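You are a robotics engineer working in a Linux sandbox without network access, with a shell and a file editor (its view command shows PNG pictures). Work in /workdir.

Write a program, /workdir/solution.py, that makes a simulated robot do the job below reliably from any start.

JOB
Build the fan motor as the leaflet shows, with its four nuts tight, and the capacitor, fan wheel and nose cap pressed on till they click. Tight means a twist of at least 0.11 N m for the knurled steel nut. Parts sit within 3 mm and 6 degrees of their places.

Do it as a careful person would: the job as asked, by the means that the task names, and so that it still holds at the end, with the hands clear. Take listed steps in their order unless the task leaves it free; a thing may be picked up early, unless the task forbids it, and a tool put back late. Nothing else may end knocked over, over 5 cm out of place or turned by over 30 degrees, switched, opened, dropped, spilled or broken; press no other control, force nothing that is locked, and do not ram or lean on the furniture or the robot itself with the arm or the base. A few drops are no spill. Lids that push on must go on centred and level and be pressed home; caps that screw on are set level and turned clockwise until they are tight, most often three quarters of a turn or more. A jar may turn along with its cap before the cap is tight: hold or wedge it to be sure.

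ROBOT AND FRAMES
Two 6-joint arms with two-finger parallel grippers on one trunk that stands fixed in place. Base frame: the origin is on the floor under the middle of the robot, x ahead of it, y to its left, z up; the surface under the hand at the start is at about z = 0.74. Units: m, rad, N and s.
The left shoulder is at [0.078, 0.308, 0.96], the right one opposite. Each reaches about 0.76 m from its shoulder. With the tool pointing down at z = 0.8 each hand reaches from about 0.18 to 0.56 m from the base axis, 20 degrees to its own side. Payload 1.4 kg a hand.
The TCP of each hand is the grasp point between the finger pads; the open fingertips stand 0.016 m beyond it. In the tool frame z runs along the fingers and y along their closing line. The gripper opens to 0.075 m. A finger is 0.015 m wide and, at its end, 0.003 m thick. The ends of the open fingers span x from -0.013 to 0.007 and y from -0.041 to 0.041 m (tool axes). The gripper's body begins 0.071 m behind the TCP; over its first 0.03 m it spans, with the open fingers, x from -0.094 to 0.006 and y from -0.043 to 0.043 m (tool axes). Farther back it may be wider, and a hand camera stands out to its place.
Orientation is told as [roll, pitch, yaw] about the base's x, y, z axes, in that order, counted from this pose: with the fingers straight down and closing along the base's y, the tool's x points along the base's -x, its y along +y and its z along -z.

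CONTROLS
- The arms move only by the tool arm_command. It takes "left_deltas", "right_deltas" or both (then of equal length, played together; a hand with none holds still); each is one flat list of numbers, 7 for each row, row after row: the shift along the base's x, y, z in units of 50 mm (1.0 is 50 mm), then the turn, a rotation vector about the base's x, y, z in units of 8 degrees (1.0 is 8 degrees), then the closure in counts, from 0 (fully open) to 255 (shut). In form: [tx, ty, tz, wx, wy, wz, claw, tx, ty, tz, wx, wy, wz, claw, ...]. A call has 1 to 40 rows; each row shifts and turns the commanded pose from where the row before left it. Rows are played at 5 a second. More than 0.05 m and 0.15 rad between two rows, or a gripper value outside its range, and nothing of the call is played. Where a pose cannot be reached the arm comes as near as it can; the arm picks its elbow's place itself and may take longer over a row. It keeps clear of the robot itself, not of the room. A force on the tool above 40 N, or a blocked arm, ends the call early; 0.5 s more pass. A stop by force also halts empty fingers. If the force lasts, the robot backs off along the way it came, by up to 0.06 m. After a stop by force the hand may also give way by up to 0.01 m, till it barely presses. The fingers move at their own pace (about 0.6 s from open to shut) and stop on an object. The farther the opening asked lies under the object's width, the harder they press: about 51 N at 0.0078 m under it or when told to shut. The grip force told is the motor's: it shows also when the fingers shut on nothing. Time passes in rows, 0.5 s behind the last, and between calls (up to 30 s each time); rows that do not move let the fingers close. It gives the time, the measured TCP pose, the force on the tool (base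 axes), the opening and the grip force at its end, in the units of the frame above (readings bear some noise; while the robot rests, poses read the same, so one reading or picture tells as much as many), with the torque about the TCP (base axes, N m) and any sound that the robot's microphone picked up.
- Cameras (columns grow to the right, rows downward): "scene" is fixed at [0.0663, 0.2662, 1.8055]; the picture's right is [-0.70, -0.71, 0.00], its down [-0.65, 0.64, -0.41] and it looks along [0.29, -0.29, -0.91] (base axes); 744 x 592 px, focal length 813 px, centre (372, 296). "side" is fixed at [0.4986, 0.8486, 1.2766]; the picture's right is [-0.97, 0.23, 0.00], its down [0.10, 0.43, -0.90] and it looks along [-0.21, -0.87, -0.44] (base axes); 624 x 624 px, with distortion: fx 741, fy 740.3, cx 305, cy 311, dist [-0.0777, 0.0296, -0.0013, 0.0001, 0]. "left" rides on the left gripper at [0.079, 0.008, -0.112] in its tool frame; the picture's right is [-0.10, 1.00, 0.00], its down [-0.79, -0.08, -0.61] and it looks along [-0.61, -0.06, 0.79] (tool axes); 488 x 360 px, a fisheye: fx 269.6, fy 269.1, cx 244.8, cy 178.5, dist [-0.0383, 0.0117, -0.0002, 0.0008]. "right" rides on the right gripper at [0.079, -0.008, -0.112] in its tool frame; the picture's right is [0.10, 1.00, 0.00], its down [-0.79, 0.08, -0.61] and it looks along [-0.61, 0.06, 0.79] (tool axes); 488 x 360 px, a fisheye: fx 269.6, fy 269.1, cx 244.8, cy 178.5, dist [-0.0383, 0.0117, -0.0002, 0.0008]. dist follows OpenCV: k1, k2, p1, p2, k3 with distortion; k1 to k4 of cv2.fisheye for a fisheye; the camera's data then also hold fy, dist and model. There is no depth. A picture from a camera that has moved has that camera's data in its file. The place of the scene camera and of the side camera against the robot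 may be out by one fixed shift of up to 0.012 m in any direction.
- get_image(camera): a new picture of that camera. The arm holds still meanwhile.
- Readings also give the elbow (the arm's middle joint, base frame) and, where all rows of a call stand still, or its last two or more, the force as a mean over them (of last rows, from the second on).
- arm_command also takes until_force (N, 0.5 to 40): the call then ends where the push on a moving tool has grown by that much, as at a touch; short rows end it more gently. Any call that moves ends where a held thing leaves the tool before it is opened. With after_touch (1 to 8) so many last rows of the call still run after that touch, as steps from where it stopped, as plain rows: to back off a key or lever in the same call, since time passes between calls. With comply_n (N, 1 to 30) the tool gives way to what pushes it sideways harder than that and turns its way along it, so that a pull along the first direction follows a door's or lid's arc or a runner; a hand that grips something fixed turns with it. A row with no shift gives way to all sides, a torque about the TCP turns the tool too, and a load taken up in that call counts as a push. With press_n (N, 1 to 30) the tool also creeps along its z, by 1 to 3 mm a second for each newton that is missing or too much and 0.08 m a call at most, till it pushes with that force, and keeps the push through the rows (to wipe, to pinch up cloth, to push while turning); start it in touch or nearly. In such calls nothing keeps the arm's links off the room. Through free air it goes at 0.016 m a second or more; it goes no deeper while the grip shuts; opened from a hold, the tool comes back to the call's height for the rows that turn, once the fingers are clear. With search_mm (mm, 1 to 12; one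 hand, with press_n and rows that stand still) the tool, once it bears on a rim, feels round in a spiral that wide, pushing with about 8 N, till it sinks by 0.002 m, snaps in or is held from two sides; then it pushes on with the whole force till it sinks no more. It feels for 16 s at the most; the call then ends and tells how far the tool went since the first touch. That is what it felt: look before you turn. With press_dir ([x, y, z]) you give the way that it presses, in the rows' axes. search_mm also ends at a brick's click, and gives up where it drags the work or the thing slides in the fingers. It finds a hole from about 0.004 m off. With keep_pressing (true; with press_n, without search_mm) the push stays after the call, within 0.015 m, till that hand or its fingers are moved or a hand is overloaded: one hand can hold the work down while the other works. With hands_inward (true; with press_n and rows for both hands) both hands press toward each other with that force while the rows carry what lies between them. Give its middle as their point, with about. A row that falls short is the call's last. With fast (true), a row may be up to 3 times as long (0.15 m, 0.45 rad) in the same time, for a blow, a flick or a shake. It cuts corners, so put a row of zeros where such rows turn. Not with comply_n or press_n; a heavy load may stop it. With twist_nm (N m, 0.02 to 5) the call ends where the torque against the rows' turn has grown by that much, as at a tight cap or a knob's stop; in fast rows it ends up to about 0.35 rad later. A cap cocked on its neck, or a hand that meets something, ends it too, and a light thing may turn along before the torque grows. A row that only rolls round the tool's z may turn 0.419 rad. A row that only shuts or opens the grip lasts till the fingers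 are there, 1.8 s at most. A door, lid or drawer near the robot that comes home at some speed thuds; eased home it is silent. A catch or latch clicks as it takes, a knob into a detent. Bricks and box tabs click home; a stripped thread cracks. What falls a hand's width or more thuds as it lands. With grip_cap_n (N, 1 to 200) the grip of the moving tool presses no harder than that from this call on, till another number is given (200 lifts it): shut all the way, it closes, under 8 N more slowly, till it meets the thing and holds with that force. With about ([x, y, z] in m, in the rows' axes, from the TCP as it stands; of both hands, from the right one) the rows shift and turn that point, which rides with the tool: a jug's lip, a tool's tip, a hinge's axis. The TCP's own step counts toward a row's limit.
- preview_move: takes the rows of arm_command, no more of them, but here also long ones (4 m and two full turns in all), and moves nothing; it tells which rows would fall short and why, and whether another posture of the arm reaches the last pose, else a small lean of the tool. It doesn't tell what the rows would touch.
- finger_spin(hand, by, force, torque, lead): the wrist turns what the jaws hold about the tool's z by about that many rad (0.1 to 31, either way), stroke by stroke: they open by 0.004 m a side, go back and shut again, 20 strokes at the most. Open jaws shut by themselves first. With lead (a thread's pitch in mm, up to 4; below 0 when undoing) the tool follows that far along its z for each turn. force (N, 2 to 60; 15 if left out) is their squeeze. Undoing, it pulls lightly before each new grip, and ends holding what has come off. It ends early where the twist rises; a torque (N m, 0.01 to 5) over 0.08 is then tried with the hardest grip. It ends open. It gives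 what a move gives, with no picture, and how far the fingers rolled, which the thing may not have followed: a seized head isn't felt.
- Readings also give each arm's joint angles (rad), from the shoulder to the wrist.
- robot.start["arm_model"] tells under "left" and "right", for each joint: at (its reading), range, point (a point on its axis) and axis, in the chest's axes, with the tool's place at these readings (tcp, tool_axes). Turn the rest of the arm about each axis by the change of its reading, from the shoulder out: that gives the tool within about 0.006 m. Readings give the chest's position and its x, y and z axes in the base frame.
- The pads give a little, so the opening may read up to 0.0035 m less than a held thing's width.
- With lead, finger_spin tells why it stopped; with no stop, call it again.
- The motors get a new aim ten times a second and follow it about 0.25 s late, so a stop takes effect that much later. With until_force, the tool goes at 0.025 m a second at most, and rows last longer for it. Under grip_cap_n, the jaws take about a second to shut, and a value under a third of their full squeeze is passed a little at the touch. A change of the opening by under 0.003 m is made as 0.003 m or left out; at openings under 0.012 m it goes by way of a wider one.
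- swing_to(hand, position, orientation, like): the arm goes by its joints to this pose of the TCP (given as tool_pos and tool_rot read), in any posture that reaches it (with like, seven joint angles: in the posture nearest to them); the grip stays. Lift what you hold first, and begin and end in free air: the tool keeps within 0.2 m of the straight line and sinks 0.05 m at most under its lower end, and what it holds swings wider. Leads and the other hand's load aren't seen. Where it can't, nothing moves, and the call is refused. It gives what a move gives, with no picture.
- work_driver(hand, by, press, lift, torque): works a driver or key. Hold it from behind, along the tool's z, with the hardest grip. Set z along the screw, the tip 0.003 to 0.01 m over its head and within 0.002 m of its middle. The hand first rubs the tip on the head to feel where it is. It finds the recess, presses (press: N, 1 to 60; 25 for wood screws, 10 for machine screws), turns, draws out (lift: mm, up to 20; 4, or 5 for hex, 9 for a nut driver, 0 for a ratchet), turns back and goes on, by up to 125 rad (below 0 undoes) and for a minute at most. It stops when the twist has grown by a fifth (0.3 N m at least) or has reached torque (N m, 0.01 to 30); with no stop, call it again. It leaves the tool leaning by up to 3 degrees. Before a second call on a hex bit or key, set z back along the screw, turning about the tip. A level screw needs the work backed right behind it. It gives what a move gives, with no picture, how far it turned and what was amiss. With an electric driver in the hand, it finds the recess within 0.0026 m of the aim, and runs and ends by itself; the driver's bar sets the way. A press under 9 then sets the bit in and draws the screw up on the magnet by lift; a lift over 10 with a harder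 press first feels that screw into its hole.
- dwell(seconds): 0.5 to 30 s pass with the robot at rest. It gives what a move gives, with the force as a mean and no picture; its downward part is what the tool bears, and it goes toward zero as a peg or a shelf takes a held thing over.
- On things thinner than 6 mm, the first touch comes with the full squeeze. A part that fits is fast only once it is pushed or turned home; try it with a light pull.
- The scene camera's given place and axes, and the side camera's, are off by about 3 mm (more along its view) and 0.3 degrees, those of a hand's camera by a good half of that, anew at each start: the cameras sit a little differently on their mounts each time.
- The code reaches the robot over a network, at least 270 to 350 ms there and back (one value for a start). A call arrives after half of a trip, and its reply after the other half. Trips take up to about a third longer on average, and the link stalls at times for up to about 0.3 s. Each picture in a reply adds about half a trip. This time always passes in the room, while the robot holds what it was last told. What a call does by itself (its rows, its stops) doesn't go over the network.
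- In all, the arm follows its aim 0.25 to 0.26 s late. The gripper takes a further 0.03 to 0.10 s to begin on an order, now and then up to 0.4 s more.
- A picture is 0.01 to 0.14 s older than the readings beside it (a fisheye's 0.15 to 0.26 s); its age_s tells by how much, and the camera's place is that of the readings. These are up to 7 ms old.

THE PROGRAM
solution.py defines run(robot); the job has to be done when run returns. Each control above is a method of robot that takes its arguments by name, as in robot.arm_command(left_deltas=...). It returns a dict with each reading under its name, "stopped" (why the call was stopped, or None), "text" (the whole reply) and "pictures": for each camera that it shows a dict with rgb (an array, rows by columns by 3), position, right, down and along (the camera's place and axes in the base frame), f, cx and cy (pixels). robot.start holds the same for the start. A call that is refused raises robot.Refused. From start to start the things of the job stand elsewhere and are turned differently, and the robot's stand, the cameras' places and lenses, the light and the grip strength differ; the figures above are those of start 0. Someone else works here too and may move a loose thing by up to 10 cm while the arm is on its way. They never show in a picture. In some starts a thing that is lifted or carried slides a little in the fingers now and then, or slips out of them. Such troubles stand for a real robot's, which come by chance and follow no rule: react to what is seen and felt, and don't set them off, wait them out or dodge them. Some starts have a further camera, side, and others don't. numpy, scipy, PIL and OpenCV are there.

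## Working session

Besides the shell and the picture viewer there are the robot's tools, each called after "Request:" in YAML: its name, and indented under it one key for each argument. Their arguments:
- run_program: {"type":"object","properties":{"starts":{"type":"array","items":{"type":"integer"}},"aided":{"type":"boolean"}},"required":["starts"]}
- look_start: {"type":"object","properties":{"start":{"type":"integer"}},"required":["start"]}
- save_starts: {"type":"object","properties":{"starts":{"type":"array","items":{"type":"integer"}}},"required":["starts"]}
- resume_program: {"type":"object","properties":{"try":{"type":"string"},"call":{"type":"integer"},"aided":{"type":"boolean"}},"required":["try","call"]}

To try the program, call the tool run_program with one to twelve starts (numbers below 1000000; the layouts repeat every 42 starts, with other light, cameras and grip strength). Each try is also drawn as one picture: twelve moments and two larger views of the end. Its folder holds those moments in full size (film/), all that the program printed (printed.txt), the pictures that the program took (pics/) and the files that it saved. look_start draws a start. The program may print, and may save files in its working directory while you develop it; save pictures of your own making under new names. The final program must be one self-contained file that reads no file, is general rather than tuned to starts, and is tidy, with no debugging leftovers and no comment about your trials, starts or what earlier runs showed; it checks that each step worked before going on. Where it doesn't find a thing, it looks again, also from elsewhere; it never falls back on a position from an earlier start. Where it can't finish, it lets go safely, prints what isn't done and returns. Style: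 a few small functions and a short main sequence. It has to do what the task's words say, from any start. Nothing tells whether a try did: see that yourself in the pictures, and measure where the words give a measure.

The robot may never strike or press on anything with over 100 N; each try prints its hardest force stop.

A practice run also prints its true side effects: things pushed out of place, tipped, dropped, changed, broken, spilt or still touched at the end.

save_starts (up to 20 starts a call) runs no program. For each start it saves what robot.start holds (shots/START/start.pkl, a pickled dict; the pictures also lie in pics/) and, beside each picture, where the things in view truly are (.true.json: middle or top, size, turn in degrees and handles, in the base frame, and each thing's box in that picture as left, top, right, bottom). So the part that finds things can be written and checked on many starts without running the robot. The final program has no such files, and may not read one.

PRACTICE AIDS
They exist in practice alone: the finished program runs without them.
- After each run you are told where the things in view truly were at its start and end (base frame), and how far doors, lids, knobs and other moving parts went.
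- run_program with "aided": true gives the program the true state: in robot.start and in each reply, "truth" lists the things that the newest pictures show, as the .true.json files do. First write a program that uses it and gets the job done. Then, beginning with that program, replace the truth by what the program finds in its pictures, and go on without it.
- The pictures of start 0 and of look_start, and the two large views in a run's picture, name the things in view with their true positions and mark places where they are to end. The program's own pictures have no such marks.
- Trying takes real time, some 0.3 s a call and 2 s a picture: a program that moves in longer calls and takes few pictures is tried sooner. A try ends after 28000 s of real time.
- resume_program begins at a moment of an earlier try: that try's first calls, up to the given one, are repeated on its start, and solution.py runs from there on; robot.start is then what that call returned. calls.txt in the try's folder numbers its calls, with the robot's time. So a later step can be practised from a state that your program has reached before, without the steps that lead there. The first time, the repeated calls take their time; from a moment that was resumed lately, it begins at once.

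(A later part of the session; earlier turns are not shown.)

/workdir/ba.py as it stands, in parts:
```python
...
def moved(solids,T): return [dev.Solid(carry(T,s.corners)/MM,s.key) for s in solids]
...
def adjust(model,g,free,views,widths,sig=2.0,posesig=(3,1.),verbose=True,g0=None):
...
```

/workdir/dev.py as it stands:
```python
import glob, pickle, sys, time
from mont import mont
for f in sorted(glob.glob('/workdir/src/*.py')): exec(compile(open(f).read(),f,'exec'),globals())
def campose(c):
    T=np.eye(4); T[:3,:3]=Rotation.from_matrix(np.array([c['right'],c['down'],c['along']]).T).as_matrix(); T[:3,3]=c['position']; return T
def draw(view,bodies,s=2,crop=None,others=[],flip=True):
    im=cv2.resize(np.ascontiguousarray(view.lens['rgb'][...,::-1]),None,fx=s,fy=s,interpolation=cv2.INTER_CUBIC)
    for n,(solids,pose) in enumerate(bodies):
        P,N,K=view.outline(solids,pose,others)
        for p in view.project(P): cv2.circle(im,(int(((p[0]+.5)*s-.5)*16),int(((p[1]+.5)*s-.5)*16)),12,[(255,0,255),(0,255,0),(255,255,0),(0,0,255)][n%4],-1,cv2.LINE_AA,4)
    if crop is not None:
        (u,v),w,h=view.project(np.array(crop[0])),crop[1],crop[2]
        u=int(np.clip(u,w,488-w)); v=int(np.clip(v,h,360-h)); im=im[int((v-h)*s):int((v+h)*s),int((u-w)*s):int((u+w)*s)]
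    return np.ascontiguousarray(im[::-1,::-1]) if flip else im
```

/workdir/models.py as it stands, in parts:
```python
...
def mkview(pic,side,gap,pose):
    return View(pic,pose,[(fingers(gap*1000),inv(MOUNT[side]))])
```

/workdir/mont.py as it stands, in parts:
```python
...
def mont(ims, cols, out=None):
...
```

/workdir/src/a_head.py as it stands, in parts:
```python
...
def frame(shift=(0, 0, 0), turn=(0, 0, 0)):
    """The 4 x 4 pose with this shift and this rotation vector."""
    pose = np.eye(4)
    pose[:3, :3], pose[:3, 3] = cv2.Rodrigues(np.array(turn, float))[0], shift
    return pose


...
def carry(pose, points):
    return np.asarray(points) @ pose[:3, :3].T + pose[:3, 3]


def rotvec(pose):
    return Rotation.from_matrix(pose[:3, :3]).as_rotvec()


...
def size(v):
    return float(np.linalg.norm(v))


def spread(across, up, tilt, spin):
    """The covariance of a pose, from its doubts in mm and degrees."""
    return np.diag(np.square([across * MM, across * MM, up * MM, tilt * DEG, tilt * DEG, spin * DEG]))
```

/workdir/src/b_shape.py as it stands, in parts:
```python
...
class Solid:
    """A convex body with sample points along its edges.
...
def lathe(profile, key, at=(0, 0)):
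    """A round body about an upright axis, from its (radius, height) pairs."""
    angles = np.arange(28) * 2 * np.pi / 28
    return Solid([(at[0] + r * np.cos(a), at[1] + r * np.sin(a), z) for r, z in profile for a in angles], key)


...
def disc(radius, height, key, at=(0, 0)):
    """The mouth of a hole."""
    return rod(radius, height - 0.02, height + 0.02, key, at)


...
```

View /workdir/v/a.png

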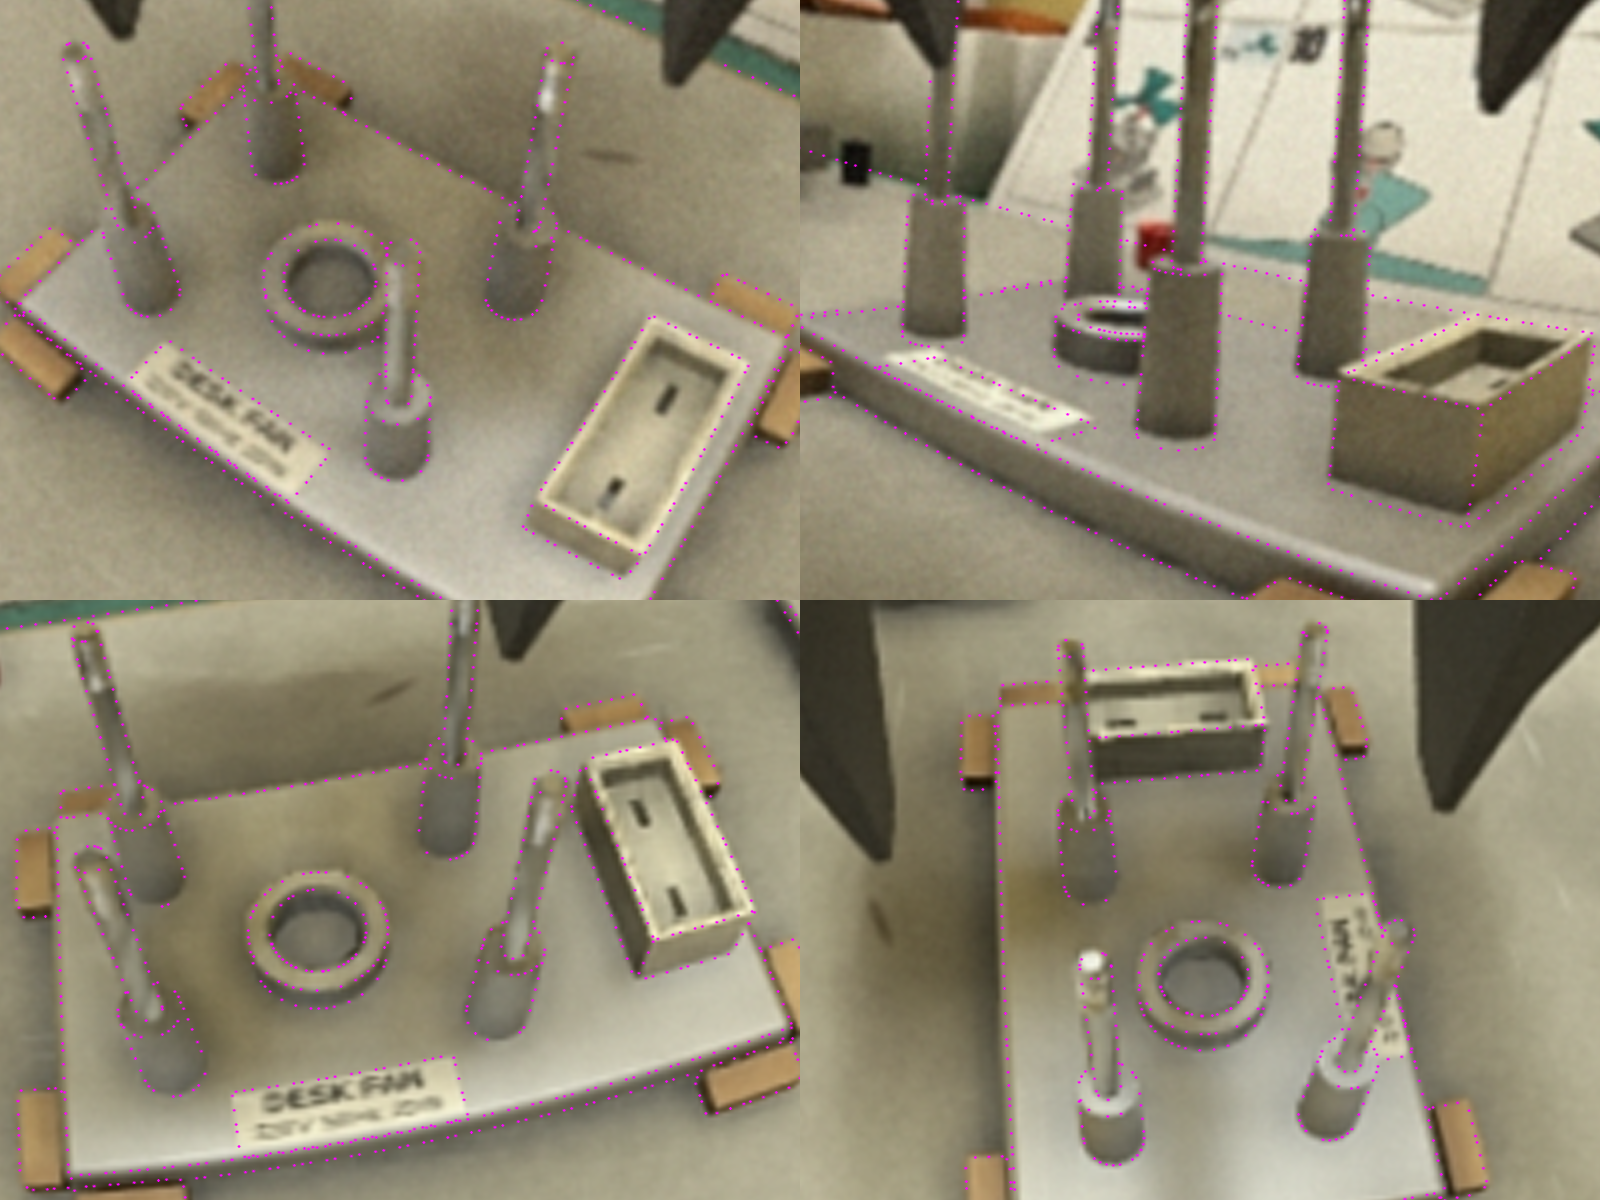

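```bash
cd /workdir && cat > t2.py <<'EOF'
from ba import *
P=pickle.load(open('runs/006_start0/pics.pkl','rb')); g,poses=pickle.load(open('ba1.pkl','rb'))
P7=pickle.load(open('runs/007_start0/pics.pkl','rb'))
g.update(sx=21,sy=30,ox=0,oy=0,oa=0,ky0=-85,ky1=51,kx=41.5,kg=1,px=60,py=-170,pt=13.3,cf=19,slx=10,cy=-68,cl=10.5,rim=2,bev=1,tr=2.1)
def model(g):
    g=NS(**g); W=[box((g.mx0,g.mx1),(g.my0,g.my1),(-11,-1),NOT_GREEN)]
    for s in (-1,1):
        for y,t in ((g.ky0,-1),(g.ky1,1)):
            W.append(box((s*(g.kx+g.kg),s*(g.kx+g.kg+g.kw)),(y-t*g.ko,y-t*(g.ko+g.kl)),(0,g.kz),WOOD))
            W.append(box((s*(g.kx-g.ko),s*(g.kx-g.ko-g.kl)),(y+t*g.kg,y+t*(g.kg+g.kw)),(0,g.kz),WOOD))
    W+=[box((g.hx-g.hl,g.hx+g.hl),(g.hy-g.hw,g.hy+g.hw),(0,g.hz),DARK),rod(g.wr,0,g.wz,WOOD,(g.wx,g.wy)),rod(g.fr,0,8,WOOD,(g.fx,g.fy)),rod(g.dr,0,g.dz,WOOD,(g.dx,g.dy))]
    M=[box((-g.bx,g.bx),(g.by0,g.by1),(0,g.bz),PLAIN),rod(g.er,g.bz,g.ez,PLAIN),disc(g.ei,g.ez,PLAIN),box((-g.cx,g.cx),(g.cy-g.cl,g.cy+g.cl),(g.bz,g.cz),PLAIN),box((g.lx0,g.lx1),(-g.ly,g.ly),(g.bz-.02,g.bz+.02),LIGHT),
       box((-g.cx+g.cw,g.cx-g.cw),(g.cy-g.cl+g.cw,g.cy+g.cl-g.cw),(g.cz-.02,g.cz+.02),PLAIN)]
    for at in itertools.product((-g.sx,g.sx),(-g.sy,g.sy)):
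        M+=[lathe([(g.pr,g.bz),(g.pr2,g.pz)],PLAIN,at),rod(g.sr,g.pz,g.sz,PLAIN,at)]
    W+=moved(M,frame((g.ox*MM,g.oy*MM,0),(0,0,g.oa*DEG)))
    W+=[rod(15.5,8,14,PLAIN,(g.fx,g.fy)),box((g.px-29,g.px+29),(g.py-38,g.py+38),(10,g.pt),PLAIN)]
    return W
if __name__=='__main__':
  free=[k for k in g if k not in ('fx','fy','px','py','cy0','cy1','cf','slx','rim','bev','tr','kx')]
  for name,idx in (('before',[0,1,2,3,4,5,6]),('after',[i for i in poses if i>9])):
    V=[mkview(P[i][1],P[i][6],0.0752,poses[i]) for i in idx]
    h=adjust(model,g,free,V,[1.5,1.5,1.5,1.2,1.2,1.2,1,1,1,.8,.8,.8,.7,.7,.7,.7],verbose=False)
    pickle.dump((h,{i:v.pose for i,v in zip(idx,V)}),open('ba_%s.pkl'%name,'wb'))
EOF
time python3 t2.py
```

```text
mx0=-194.45(0.36) mx1=113.88(0.18) my0=-404.23(1.40) my1=384.60(1.03) kg=-0.23(0.17) kw=9.59(0.20) kl=19.56(0.24) ko=0.60(0.18) kz=4.53(0.33) bx=40.65(0.08) by0=-84.14(0.18) by1=50.13(0.14) bz=8.27(0.25) pr=5.94(0.08) pr2=5.21(0.07) pz=35.00(0.29) sr=2.16(0.04) sz=80.92(0.27) er=13.14(0.08) ei=9.27(0.09) ez=15.98(0.28) cx=21.49(0.09) cz=23.73(0.26) cw=2.37(0.08) lx0=-40.60(0.14) lx1=-27.56(0.17) ly=20.09(0.18) hx=-40.76(0.35) hy=-153.43(0.61) hl=21.45(0.31) hw=10.59(0.54) hz=7.12(1.11) wx=-60.09(0.49) wy=250.29(1.03) wr=13.31(0.45) wz=13.75(0.84) fr=10.42(0.46) dx=10.18(1.65) dy=-315.53(1.84) dr=11.70(1.58) dz=3.20(1.63) sx=21.10(0.05) sy=30.05(0.06) ox=-0.18(0.09) oy=1.16(0.18) oa=-0.09(0.05) ky0=-84.43(0.22) ky1=52.60(0.22) pt=11.49(0.28) cy=-68.29(0.12) cl=10.53(0.06)
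mx0=-194.39(0.21) mx1=114.21(0.15) my0=-407.94(0.62) my1=389.08(0.61) kg=0.50(0.13) kw=8.33(0.14) kl=18.65(0.16) ko=1.14(0.12) kz=6.69(0.12) bx=40.86(0.06) by0=-84.47(0.12) by1=50.79(0.10) bz=9.02(0.08) pr=5.88(0.07) pr2=5.22(0.06) pz=35.77(0.12) sr=2.12(0.03) sz=82.19(0.17) er=13.02(0.07) ei=8.99(0.09) ez=17.04(0.12) cx=21.36(0.08) cz=25.14(0.09) cw=2.71(0.09) lx0=-40.49(0.12) lx1=-27.44(0.14) ly=20.05(0.16) hx=-40.05(0.18) hy=-154.85(0.19) hl=21.44(0.15) hw=10.63(0.14) hz=7.29(0.18) wx=-60.13(0.21) wy=250.23(0.25) wr=13.85(0.11) wz=14.37(0.22) fr=10.91(0.21) dx=11.11(0.75) dy=-314.87(0.65) dr=12.34(0.63) dz=5.20(0.80) sx=20.94(0.04) sy=29.98(0.04) ox=0.47(0.07) oy=0.40(0.11) oa=-0.38(0.04) ky0=-85.25(0.16) ky1=51.27(0.15) pt=13.22(0.10) cy=-67.81(0.08) cl=10.28(0.07)
real	0m23.193s
user	0m35.233s
sys	0m0.475s
```

```bash
cd /workdir && cat > src/d_parts.py <<'EOF'
# ---------------------------------------------------------------- the bench and the parts

STUDS = [(-21, -30), (-21, 30), (21, 30), (21, -30)]
BENCH = [
    box((-194.5, 114.2), (-408, 389), (-11, -1), NOT_GREEN),
    box((-61.5, -18.5), (-165.5, -144.5), (0, 7.2), DARK),
    rod(13.9, 0, 14.2, WOOD, (-60, 250)), rod(11, 0, 8, WOOD, (-10, 140)), rod(12, 0, 5, WOOD, (10, -315)),
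    *[box((s * 42, s * 50.3), ys, (0, 6.6), WOOD) for s in (-1, 1) for ys in ((-84, -65.5), (31.5, 50))],
    *[box((s * 21.7, s * 40.3), ys, (0, 6.6), WOOD) for s in (-1, 1) for ys in ((-94.1, -85.8), (51.8, 60.1))],
]
BASE = [
    box((-41, 41), (-85, 51), (0, 9), PLAIN), box((-40.5, -27.5), (-20, 20), (9, 9.1), LIGHT),
    rod(13, 9, 17, PLAIN), disc(9, 17, PLAIN),
    box((-21.4, 21.4), (-78.4, -57.6), (9, 25), PLAIN), box((-18.8, 18.8), (-75.8, -60.2), (24.98, 25.02), DARK),
    *[lathe([(5.9, 9), (5.2, 35.8)], PLAIN, at) for at in STUDS], *[rod(2.12, 35.8, 82, PLAIN, at) for at in STUDS],
]
EOF
cat > t3.py <<'EOF'
from ba import *
P=pickle.load(open('runs/006_start0/pics.pkl','rb')); 
poses={**pickle.load(open('poses6.pkl','rb')),**pickle.load(open('ba_before.pkl','rb'))[1],**pickle.load(open('ba_after.pkl','rb'))[1]}
I=np.eye(4); ims=[]; out={}
for i in sorted(poses):
    M=frame((0,0,0)) if i<8 else frame((.00047,.0004,0),(0,0,-.38*DEG))
    W=BENCH+moved(BASE,M)+[rod(15.5,8,14,PLAIN,(-10,140)),box((31,89),(-208,-132),(10,13.2),PLAIN)]
    T=poses[i]; v=mkview(P[i][1],P[i][6],0.0752,T); c=T[:3,3]+0.14*T[:3,2]
    f=Fit([v],W,I,spread(2,2,1,1),centre=c); v.pose=T=inv(f.pose)@T; out[i]=T
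    if P[i][0]!='base': continue
    f1=Fit([v],BENCH,I,spread(2,2,1,1),[(BASE,I)],centre=np.array([0,0,.06]))
    f2=Fit([v],BASE,I,spread(2,2,1,1),[(BENCH,I)],centre=np.array([0,0,.06]))
    s=lambda f: (np.r_[f.step[:3]/MM,f.step[3:]/DEG].round(1),(np.sqrt(np.diag(inv(f.info+np.eye(6))))/np.r_[[MM]*3,[DEG]*3]).round(2))
    print(i,'q %.2f'%f.quality,'bench %.2f'%f1.quality,*s(f1),'base %.2f'%f2.quality,*s(f2))
    if i in (1,10,35,38): ims.append(draw(v,[(BASE,f2.pose)],4,((0,-.015,.025),100,75)))
mont(ims,2,'v/a.png'); pickle.dump(out,open('poses6.pkl','wb'))
EOF
time python3 t3.py
```

```text
0 q 0.52 bench 0.57 [ 0.1  0.2  0.3 -0.1  0.1 -0.1] [0.26 0.26 0.31 0.13 0.15 0.12] base 0.53 [ 0.2 -0.  -0.4  0.1  0.1 -0. ] [0.22 0.12 0.34 0.16 0.24 0.14]
1 q 0.49 bench 0.53 [-0.3 -0.   0.5 -0.1  0.  -0.1] [0.35 0.27 0.45 0.1  0.2  0.11] base 0.47 [ 0.2  0.1 -0.4  0.1  0.1  0. ] [0.19 0.16 0.35 0.2  0.21 0.14]
2 q 0.51 bench 0.51 [-0.3 -0.5  0.2 -0.  -0.1  0. ] [0.38 0.31 0.33 0.12 0.16 0.09] base 0.52 [ 0.1  0.2 -0.7  0.3 -0.1  0. ] [0.13 0.21 0.38 0.26 0.18 0.13]
3 q 0.53 bench 0.44 [-0.   0.2  0.2 -0.1 -0.  -0.1] [0.32 0.37 0.31 0.1  0.14 0.1 ] base 0.57 [-0.   0.1 -0.8  0.4  0.2 -0. ] [0.11 0.2  0.39 0.28 0.17 0.12]
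4 q 0.52 bench 0.50 [-0.1 -0.7  0.4 -0.  -0.1  0. ] [0.28 0.32 0.35 0.09 0.13 0.09] base 0.57 [-0.2  0.1 -0.8  0.5  0.3 -0.1] [0.16 0.19 0.36 0.25 0.21 0.13]
5 q 0.47 bench 0.48 [-0.2  0.5  0.8  0.1  0.2  0. ] [0.39 0.28 0.41 0.15 0.18 0.15] base 0.48 [ 0.1 -0.1 -0.3  0.  -0.1 -0.1] [0.21 0.13 0.36 0.17 0.23 0.14]
6 q 0.48 bench 0.58 [-0.6  0.6  0.7  0.1 -0.1  0.1] [0.39 0.3  0.36 0.13 0.16 0.1 ] base 0.48 [ 0.3 -0.2 -1.1 -0.4  0.1  0.1] [0.15 0.19 0.4  0.19 0.18 0.13]
7 q 0.46 bench 0.31 [ 0.5 -0.4 -0.1  0.2  0.2  0.1] [0.42 0.32 0.41 0.14 0.18 0.17] base 0.50 [-0.  -0.  -0.3  0.2 -0.3  0. ] [0.22 0.15 0.27 0.17 0.26 0.14]
8 q 0.44 bench 0.27 [ 0.4  0.  -0.1  0.   0.4 -0.1] [0.37 0.27 0.23 0.14 0.2  0.23] base 0.46 [ 0.2  0.4  0.1  0.1 -0.5 -0.3] [0.28 0.1  0.23 0.13 0.3  0.18]
9 q 0.44 bench 0.27 [ 0.  -0.  -0.5  0.1 -0.1  0.1] [0.45 0.37 0.34 0.12 0.14 0.16] base 0.50 [ 0.3  0.1  0.4  0.1 -0.1 -0.4] [0.16 0.26 0.23 0.17 0.17 0.12]
10 q 0.41 bench 0.16 [ 0.1 -0.1  0.1  0.2  0.4 -0.1] [0.46 0.28 0.29 0.11 0.27 0.15] base 0.53 [ 1.7  1.1  1.2 -0.2  1.  -0.3] [0.3  0.24 0.18 0.13 0.22 0.15]
35 q 0.55 bench 0.61 [-0.2 -0.1  0.4  0.1  0.   0.1] [0.28 0.27 0.32 0.15 0.14 0.14] base 0.54 [ 0.6  0.4 -0.2 -0.1  0.1 -0.3] [0.21 0.12 0.33 0.16 0.24 0.15]
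36 q 0.49 bench 0.54 [-0.6  0.4  1.1  0.2  0.2  0.2] [0.31 0.25 0.45 0.14 0.2  0.12] base 0.49 [ 0.7  0.5 -0.5 -0.4  0.  -0.5] [0.2  0.16 0.36 0.19 0.22 0.14]
37 q 0.50 bench 0.59 [-0.7  0.3  0.2 -0.  -0.3 -0. ] [0.29 0.23 0.28 0.12 0.14 0.08] base 0.49 [ 0.7  0.3 -0.5 -0.3  0.1 -0.5] [0.14 0.22 0.39 0.21 0.18 0.14]
38 q 0.50 bench 0.49 [ 0.   0.3  0.1  0.   0.  -0. ] [0.29 0.28 0.33 0.15 0.15 0.11] base 0.53 [ 0.2  0.2 -0.5 -0.2 -0.2 -0.2] [0.13 0.22 0.41 0.2  0.18 0.15]
39 q 0.51 bench 0.57 [-0.3 -0.   0.5 -0.1  0.  -0.1] [0.31 0.26 0.41 0.08 0.18 0.1 ] base 0.50 [ 0.6  0.4 -0.5  0.2 -0.1 -0.2] [0.2  0.13 0.33 0.17 0.22 0.14]
40 q 0.46 bench 0.34 [ 0.5 -0.  -0.2  0.1  0.3 -0.1] [0.38 0.31 0.4  0.12 0.17 0.15] base 0.54 [-0.   0.6  0.1 -0.2 -0.7 -0.4] [0.26 0.21 0.28 0.16 0.23 0.14]
41 q 0.45 bench 0.26 [0.1 0.2 0.1 0.2 0.3 0. ] [0.48 0.39 0.3  0.09 0.22 0.17] base 0.53 [ 0.2  0.6  0.4 -0.2 -0.2 -0.4] [0.35 0.29 0.18 0.14 0.22 0.15]
real	0m12.180s
user	0m18.589s
sys	0m0.468s
```

```bash
cd /workdir && cat > t4.py <<'EOF'
from ba import *
P=pickle.load(open('runs/006_start0/pics.pkl','rb')); poses=pickle.load(open('poses6.pkl','rb'))
def at(S,x,y,z=0,yaw=0,roll=0,pitch=0): return moved(S,frame(np.array([x,y,z])*MM,(0,0,yaw*DEG))@frame(turn=(roll*DEG,pitch*DEG,0)))
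G=dict(bx=-49,by=123,br=8,bh=16,bi=4.5, fx=-10,fy=140,fr=15.5,fi=9,f0=8,f1=14, cx=22,cy=229,ca=-161,cl=38,cw=29,c0=8,c1=28,cr=28,ch=36,ci=19,hr=3.2,
 rx=-171,ry=60,rr=17,r0=26,r1=48,r2=95,r3=124,rs=4,rt=3,rc=6,rc0=16, kx=95,ky=75,kr=7.5,kh=13,ki=4.5,
 s1x=-63,s1y=297,s2x=-51,s2y=198,s3x=89,s3y=230,s4x=-94,s4y=-104,sr=6,sh=18,si=2.8,
 px=60,py=-170,pa=0,p0=10,p1=13.2,pr=11.5,p2=26,pb=7.5,pi=4.5,ph=3,
 n1x=0,n1y=-153,nr=7.5,nh=14,ni=2.5,n0=3,nb=5.5, ax=-177,ay=9,aa=-79,al=18.5,ah=26,aw=15,a0=-9.5)
def parts(g):
    g=NS(**g); W={}
    W['bush']=at([rod(g.br,0,g.bh,WOOD),disc(g.bi,g.bh,DARK)],g.bx,g.by)
    W['felt']=at([rod(g.fr,g.f0,g.f1,PLAIN),disc(g.fi,g.f1,DARK)],g.fx,g.fy)
    W['core']=at([box((-g.cl,g.cl),(-g.cw,g.cw),(g.c0,g.c1),PLAIN),rod(g.cr,g.c1,g.ch,WOOD),rod(g.cr,0,g.c0,WOOD),disc(g.ci,g.ch,PLAIN)]+[disc(g.hr,g.c1,DARK,(y,x)) for x,y in STUDS],g.cx,g.cy,0,g.ca)
    W['rotor']=at([rod(g.rs,0,g.r2,PLAIN),rod(g.rt,g.r2,g.r3,PLAIN),rod(g.rr,g.r0,g.r1,PLAIN),rod(g.rc,g.rc0,g.r0,PLAIN)],g.rx,g.ry)
    W['collar']=at([rod(g.kr,0,g.kh,RED),disc(g.ki,g.kh,DARK)],g.kx,g.ky)
    for k in '1234': W['sleeve'+k]=at([rod(g.sr,0,g.sh,DARK),disc(g.si,g.sh,DARK)],getattr(g,'s%sx'%k),getattr(g,'s%sy'%k))
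    W['plate']=at([box((-29,29),(-38,38),(g.p0,g.p1),PLAIN),rod(g.pr,g.p1,g.p2,PLAIN),disc(g.pb,g.p2,WOOD),disc(g.pi,g.p2+.05,DARK)]+[disc(g.ph,g.p1,DARK,a) for a in STUDS],g.px,g.py,0,g.pa)
    W['nut']=at([rod(g.nr,g.n0,g.nh,PLAIN),rod(g.nb,0,g.n0,PLAIN),disc(g.ni,g.nh,DARK)],g.n1x,g.n1y)
    W['cap']=at([box((-g.al,g.al),(g.a0,g.a0+g.ah),(0,g.aw),DARK)],g.ax,g.ay,0,g.aa)
    return W
M=frame((.00047,.0004,0),(0,0,-.38*DEG)); FIX=BENCH+moved(BASE,M)
def model(g): return FIX+sum(parts(g).values(),[])
idx=[i for i in poses if i>9 and i not in(26,27,21,23,25)]+[0,2,4,6]
V=[mkview(P[i][1],P[i][6],0.0752,poses[i]) for i in idx]
if __name__=='__main__':
    g=adjust(model,G,[k for k in G if k not in('a0','fx','fy','px','py')],V,[3,2.5,2,2,1.5,1.5,1.2,1.2,1,1,.8,.8,.7,.7],sig=3,posesig=(.3,.1),verbose=False)
    pickle.dump((g,{i:v.pose for i,v in zip(idx,V)}),open('ba_parts.pkl','wb'))
    W=parts(g); ims=[]
    for n,ii,s,w in (('core',(42,44,46),3,80),('rotor',(48,49,34),3,80),('cap',(32,33,34),6,40),('plate',(20,22,24),3,80)):
        for i in ii: ims.append(draw(V[idx.index(i)],[(W[n],np.eye(4))],s,(np.mean([x.centre for x in W[n]],0),w,w*0.75)))
    mont(ims,3,'v/a.png')
EOF
time python3 t4.py
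```

```text
bx=-48.87(0.09) by=123.04(0.11) br=7.50(0.08) bh=15.67(0.14) bi=4.47(0.13) fr=15.38(0.07) fi=8.78(0.10) f0=8.11(0.14) f1=13.42(0.07) cx=21.99(0.08) cy=228.98(0.07) ca=-161.06(0.10) cl=37.91(0.07) cw=28.82(0.07) c0=9.17(0.09) c1=26.82(0.06) cr=27.05(0.06) ch=36.00(0.07) ci=18.91(0.07) hr=2.91(0.10) rx=-170.86(0.07) ry=59.88(0.14) rr=16.52(0.10) r0=25.57(0.17) r1=44.27(0.14) r2=91.94(0.26) r3=122.56(0.27) rs=3.90(0.07) rt=2.91(0.09) rc=6.89(0.27) rc0=13.90(0.31) kx=95.14(0.16) ky=74.93(0.12) kr=6.95(0.11) kh=12.99(0.19) ki=4.27(0.17) s1x=-62.89(0.14) s1y=296.85(0.26) s2x=-50.83(0.09) s2y=197.98(0.10) s3x=89.16(0.22) s3y=229.91(0.21) s4x=-93.94(0.11) s4y=-103.98(0.13) sr=5.91(0.04) sh=17.62(0.09) si=2.60(0.11) pa=-0.06(0.13) p0=13.03(0.09) p1=13.26(0.07) pr=10.68(0.09) p2=25.48(0.09) pb=7.20(0.14) pi=4.37(0.20) ph=2.83(0.11) n1x=-0.00(0.12) n1y=-152.84(0.10) nr=7.78(0.08) nh=13.57(0.12) ni=2.41(0.17) n0=2.41(0.22) nb=5.55(0.42) ax=-185.31(0.18) ay=12.71(0.18) aa=-96.38(0.56) al=12.95(0.16) ah=35.86(0.24) aw=14.13(0.19)
real	0m36.159s
user	0m53.386s
sys	0m0.947s
```

View /workdir/v/a.png

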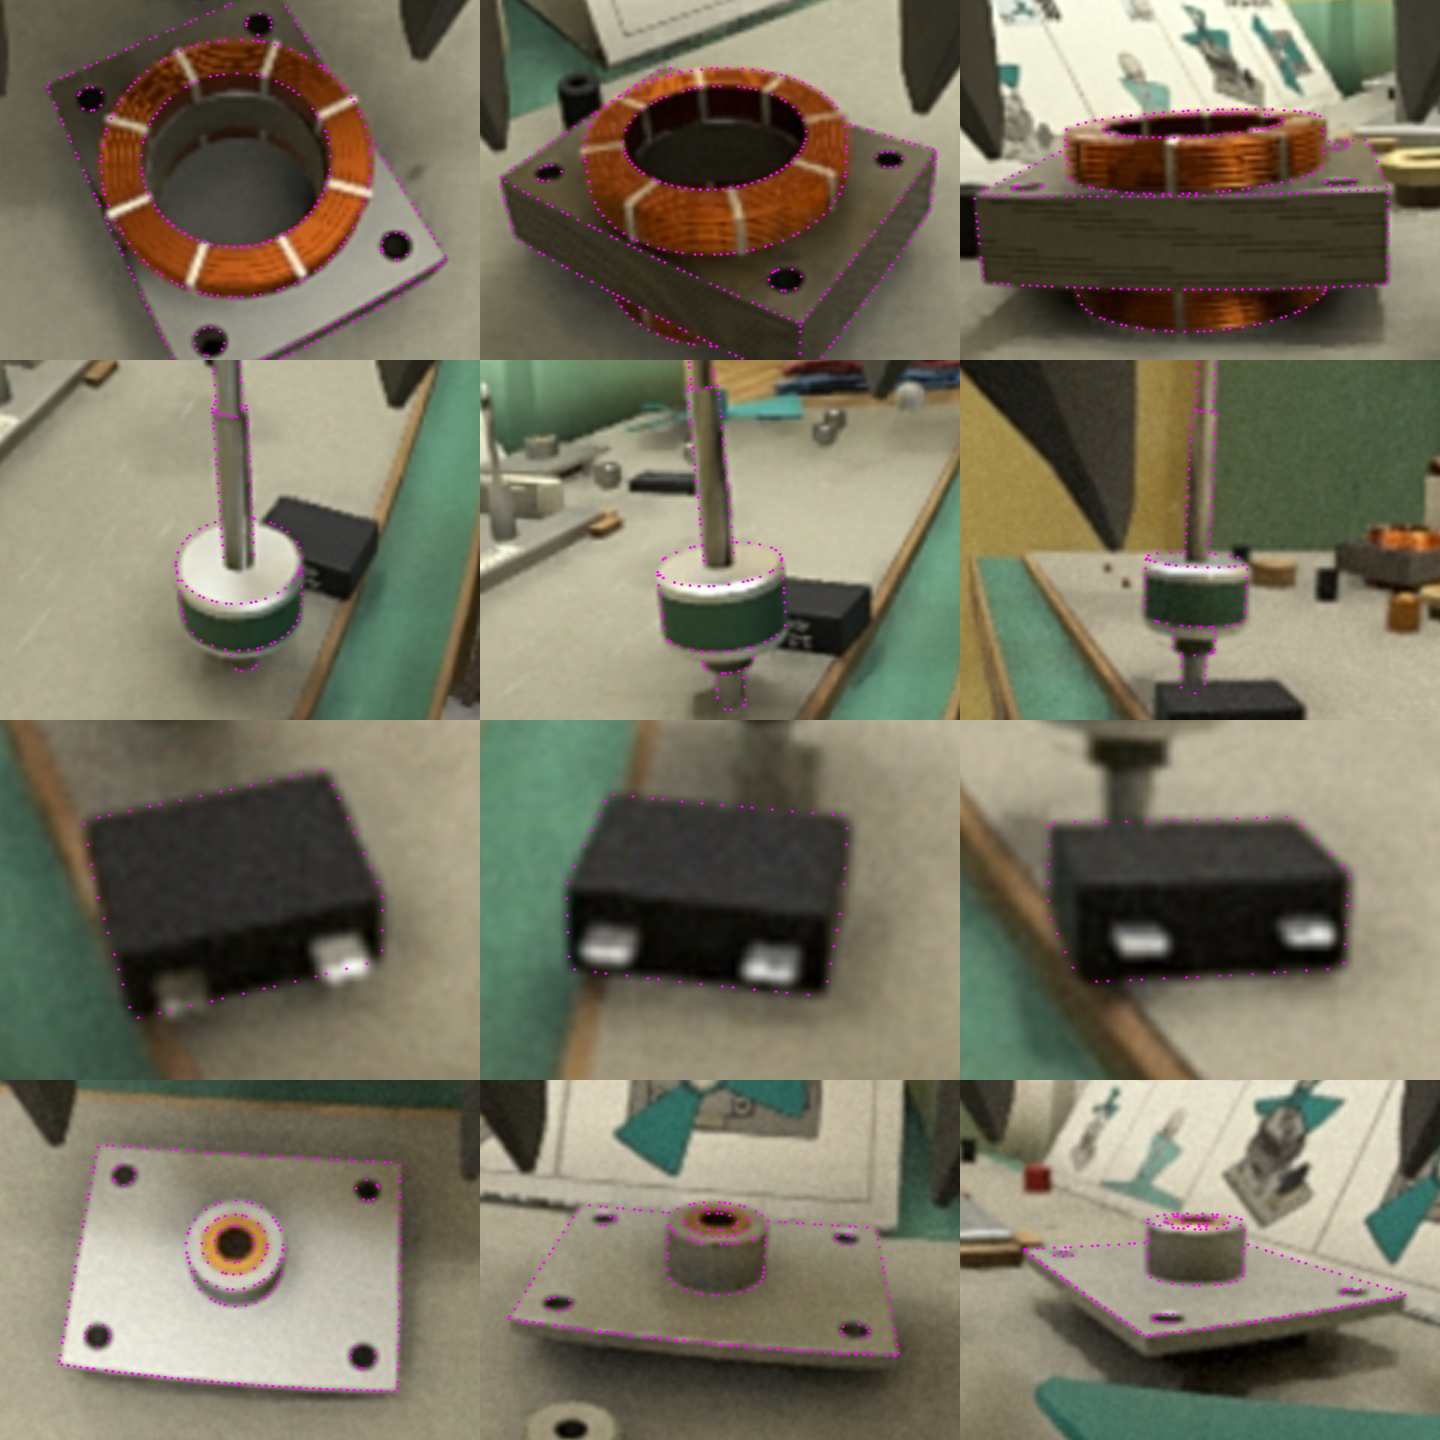

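```bash
cd /workdir && cat > t5.py <<'EOF'
from t4 import *
G=dict(x=16,y=-322,z=0,a=81-90,ro=0,pi=0,hr=13.5,hh=26,hi=3,r0=12,w0=6,r1=72,w1=28,pitch=18,bz=10,th=1,
  nx=-133,ny=-394,q0=10,q1=11,z1=8,q2=10,z2=14,q3=6.5,z3=19,q4=2,z4=22)
def fan(g):
    S=[rod(g.hr,0,g.hh,TEAL),disc(g.hi,g.hh,DARK)]
    b=Solid([(r,s*w,k*g.th) for r,w in((g.r0,g.w0),(g.r1,g.w1)) for s in(-1,1) for k in(-1,1)],TEAL)
    for k in range(3): S+=moved([b],frame((0,0,g.bz*MM),(0,0,k*120*DEG))@frame(turn=(g.pitch*DEG,0,0)))
    return S
def parts(g):
    g=NS(**g)
    return dict(fan=moved(fan(g),frame(np.array([g.x,g.y,g.z])*MM,(g.ro*DEG,g.pi*DEG,0))@frame(turn=(0,0,g.a*DEG))),nose=at([lathe([(g.q0,0),(g.q1,g.z1),(g.q2,g.z2),(g.q3,g.z3),(g.q4,g.z4)],PLAIN)],g.nx,g.ny))
def model(g): return FIX+sum(parts(g).values(),[])
idx=[21,23,25,26,27,28,29,30,24,20,48]
V=[mkview(P[i][1],P[i][6],0.0752,poses[i]) for i in idx]
best=[]
for pitch in (18,-18):
  for a in range(0,120,10):
    S=fan(NS(**{**G,'pitch':pitch})); f=Fit([V[k] for k in (0,1,2,7)],S,frame((.016,-.322,.003),(0,0,a*DEG)),spread(4,3,4,5),tries=100); best.append((f.quality,pitch,f.pose))
best.sort(key=lambda b:-b[0]); q,pitch,T=best[0]; print([(round(b[0],2),b[1]) for b in best[:5]],T.round(3))
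tilt=np.cross(Z,T[:3,2]); G.update(pitch=pitch,x=T[0,3]/MM,y=T[1,3]/MM,z=T[2,3]/MM,ro=tilt[0]/DEG,pi=tilt[1]/DEG,a=rotvec(frame(turn=-tilt)@T)[2]/DEG)
f=Fit([V[k] for k in (3,4,5)],parts({**G,'nx':0,'ny':0})['nose'],frame((-.133,-.394,0)),spread(5,.1,.1,.1)); print(f.quality,f.pose[:3,3]); G.update(nx=f.pose[0,3]/MM,ny=f.pose[1,3]/MM)
g=adjust(model,G,[k for k in G if k not in('z1','z2','z3','q4')],V,[4,4,3,3,2.5,2,2,1.5,1.5,1.2,1.2,1,1,.8,.8,.7,.7],sig=3,posesig=(.5,.2),verbose=False)
W=parts(g); ims=[]
for n,ii,s,w in (('fan',(21,23,25,28,30,29),2,120),('nose',(26,27,28),8,30)):
    for i in ii: ims.append(draw(V[idx.index(i)],[(W[n],np.eye(4))],s,(np.mean([x.centre for x in W[n]],0),w,w*0.75)))
mont(ims,3,'v/a.png')
EOF
time python3 t5.py
```

```text
[(0.26, 18), (0.26, 18), (0.26, 18), (0.19, 18), (0.18, -18)] [[ 0.149 -0.989  0.001  0.013]
 [ 0.987  0.148 -0.066 -0.325]
 [ 0.066  0.011  0.998  0.003]
 [ 0.     0.     0.     1.   ]]
0.264710568366816 [-1.38547106e-01 -3.94456706e-01  1.94278974e-05]
x=15.14(0.17) y=-327.79(0.12) z=4.59(0.32) a=80.96(0.08) ro=4.60(0.08) pi=0.47(0.10) hr=15.63(0.12) hh=26.07(0.34) hi=2.83(0.25) r0=11.22(2.83) w0=8.40(1.01) r1=74.27(0.15) w1=30.89(0.15) pitch=12.48(0.15) bz=8.08(0.29) th=0.41(0.08) nx=-134.71(0.34) ny=-394.99(0.23) q0=9.39(0.41) q1=11.71(0.20) q2=9.25(0.45) q3=6.47(0.63) z4=21.96(0.60)
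real	0m12.383s
user	0m14.020s
sys	0m0.942s
```

View /workdir/v/a.png

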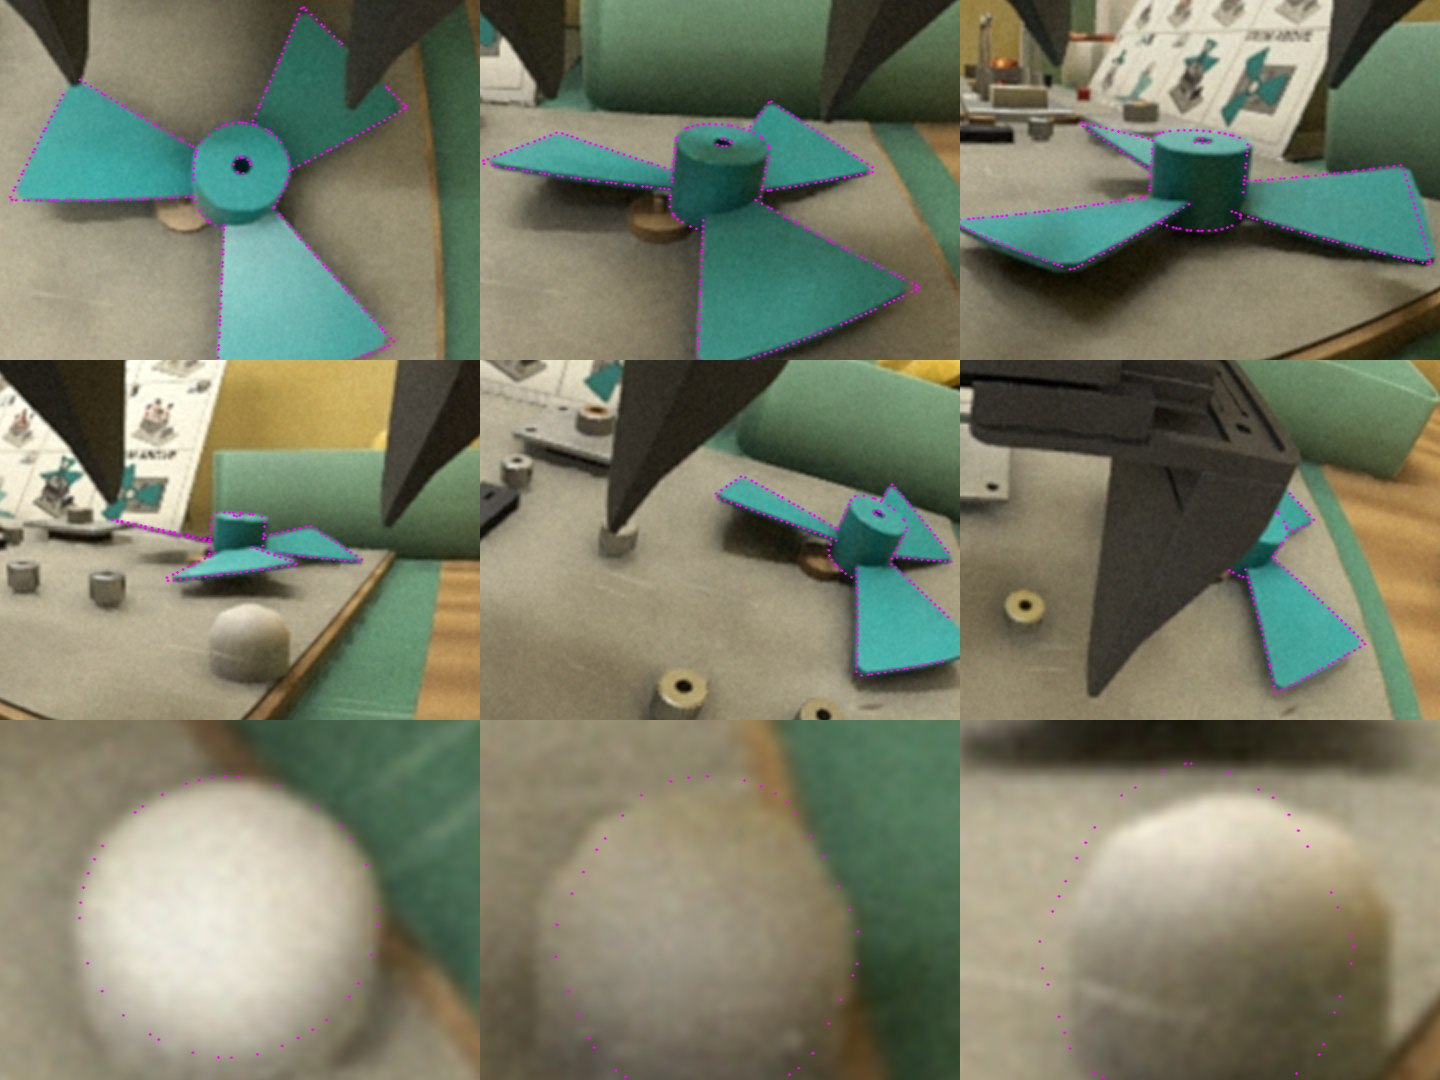

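```bash
cd /workdir
cat > src/e_chain.py <<'EOF'
# ---------------------------------------------------------------- an arm's joints

LINKS = [frame(shift) for shift in ((0, 0, 0), (0.02, 0, 0), (0, 0, 0.264), (0.245, 0, 0.06), (0.074, 0, 0), (0, 0, 0))]
AXES = np.array([Z, Y, Y, Y, Z, X])
FLANGE = frame((0.1663, 0, -0.044), Y * np.pi / 2)
LIMITS = np.array([(-2.0, 2.0), (-1.5, 2.0), (-1.25, 1.46), (-1.52, 1.52), (-1.5, 1.5), (-2.04, 2.04)])
MASSES = np.array([0, 0, 1.2, 0.75, 0.55, 0.35, 0.6])  # lumped at the joints and in the hand, kg


def chain(angles):
    """The poses of the six joints and of the tool, seen from the shoulder."""
    poses = [np.eye(4)]
    for link, axis, angle in zip(LINKS, AXES, angles):
        poses.append(poses[-1] @ link @ frame(turn=axis * angle))
    return np.array(poses[1:] + [poses[-1] @ FLANGE])


def angles_for(tool):
    """The joint angles that give a tool pose, and how far they stay from their limits."""
    wrist = tool @ inv(FLANGE)
    yaw = np.arctan2(wrist[1, 3], wrist[0, 3])
    wrist = frame(turn=-Z * yaw) @ wrist
    pitch, swing = np.arctan2(-wrist[2, 0], wrist[0, 0]), np.arcsin(wrist[1, 0])
    out, up = wrist[0, 3] - 0.02 - 0.074 * np.cos(pitch), wrist[2, 3] + 0.074 * np.sin(pitch)
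    upper, lower = size(LINKS[2][:3, 3]), size(LINKS[3][:3, 3])
    bend = np.arccos(np.clip((out ** 2 + up ** 2 - upper ** 2 - lower ** 2) / (2 * upper * lower), -1, 1))
    shoulder = np.arctan2(out, up) - np.arctan2(lower * np.sin(bend), upper + lower * np.cos(bend))
    elbow = bend - np.arctan2(0.245, 0.06)
    angles = np.array([yaw, shoulder, elbow, pitch - shoulder - elbow, swing, np.arctan2(-wrist[1, 2], wrist[1, 1])])
    return angles, min((angles - LIMITS[:, 0]).min(), (LIMITS[:, 1] - angles).min())


def weight_torques(angles):
    poses = chain(angles)
    places = np.vstack([poses[:6, :3, 3], carry(poses[6], (-0.04, 0, -0.09))])
    return np.array([np.cross(MASSES[k:] @ (places[k:] - places[k]), -9.81 * Z) @ poses[k, :3, :3] @ AXES[k]
                     for k in range(6)])
EOF
cat > t6.py <<'EOF'
from t4 import *
from scipy.optimize import least_squares
P7=pickle.load(open('runs/007_start0/pics.pkl','rb')); I=np.eye(4); B=frame((0.439,-0.01,0.751))
g,_=pickle.load(open('ba_parts.pkl','rb')); PW=parts(g); EX=sum([PW[k] for k in ('bush','felt','core','plate','collar','sleeve1','sleeve2','sleeve3','sleeve4')],[])
D=[]
for run,PP in ((6,P),(7,P7)):
  for i,p in enumerate(PP):
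    if p[0]=='leaf' or p[0].startswith('grip'): continue
    T=inv(B)@campose(p[1]); v=mkview(p[1],p[6],p[7] if run==7 else .0752,T); c=T[:3,3]+0.14*T[:3,2]
    W=(FIX if run==6 and i>8 else BENCH+BASE)+EX
    f=Fit([v],W,I,spread(8,8,2.5,2.5),centre=c,tries=600); v.pose=T=inv(f.pose)@T; c=T[:3,3]+0.14*T[:3,2]
    f=Fit([v],W,I,spread(2,2,1,1),centre=c); T=inv(f.pose)@T
    R=np.eye(4); R[:3,:3],R[:3,3]=p[4],p[3]
    D.append(dict(run=run,i=i,tag=p[0],side=p[6],cam=T,info=f.info,c=c,q=f.quality,read=R,joints=p[2],cq=p[5]))
pickle.dump(D,open('calib.pkl','wb'))
for d in D[::6]:
    s=1 if d['side']=='left' else -1
    a,m=angles_for(frame((-.06,-.3*s,-.96))@d['read']); j=d['joints']
    print(d['side'],np.round(a-[-s*j[0],j[1],j[2]-np.pi/2,j[3],s*(j[4]-np.pi/2),-s*j[5]],4),round(m,2),abs(chain(a)[6]-frame((-.06,-.3*s,-.96))@d['read']).max().round(6),weight_torques(a).round(2))
EOF
time python3 t6.py
```

```text
right [ 0.0002  0.0006 -0.0001  0.0001 -0.0002  0.0009] 0.52 0.0 [ 0.   12.4   5.82  0.3   0.05 -0.  ]
right [-0.0012  0.0025 -0.0045  0.003   0.0005 -0.0005] 0.22 0.0 [ 0.   12.67  5.55 -0.02  0.06 -0.  ]
right [ 0.0015 -0.     -0.0004  0.0009  0.0001  0.0005] 0.47 0.0 [ 0.   11.77  5.31 -0.03  0.    0.  ]
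right [-0.     -0.0009  0.0008 -0.0009  0.0004 -0.0007] 0.36 0.0 [ 0.    4.11  4.57  0.72 -0.05 -0.  ]
right [ 0.0002  0.0006 -0.001   0.0017  0.0002  0.0001] 0.67 0.0 [ 0.    6.    5.04  0.63 -0.15  0.  ]
left [ 0.0008  0.0016  0.0002 -0.0001 -0.0017  0.0009] 0.31 0.0 [ 0.   12.98  5.71  0.14 -0.08  0.  ]
left [ 0.0004 -0.0002 -0.0007  0.0005 -0.0002  0.0004] 0.83 0.0 [0.   7.88 4.9  0.74 0.01 0.  ]
right [ 0.0004 -0.0012  0.0002 -0.002   0.0003 -0.0003] 0.97 0.0 [ 0.   10.54  5.86  0.63  0.02 -0.  ]
right [ 0.0002 -0.0007 -0.0003 -0.0013 -0.0001  0.0009] 0.96 0.0 [ 0.   10.53  5.85  0.62  0.02 -0.  ]
right [ 0.0005  0.0014 -0.0017  0.0008 -0.0004 -0.0006] 0.97 0.0 [ 0.   10.56  5.86  0.62  0.02  0.  ]
right [ 0.0004  0.0001 -0.0005  0.0009 -0.0004 -0.0006] 0.97 0.0 [ 0.   10.55  5.86  0.62  0.02  0.  ]
real	0m38.724s
user	0m53.933s
sys	0m5.234s
```

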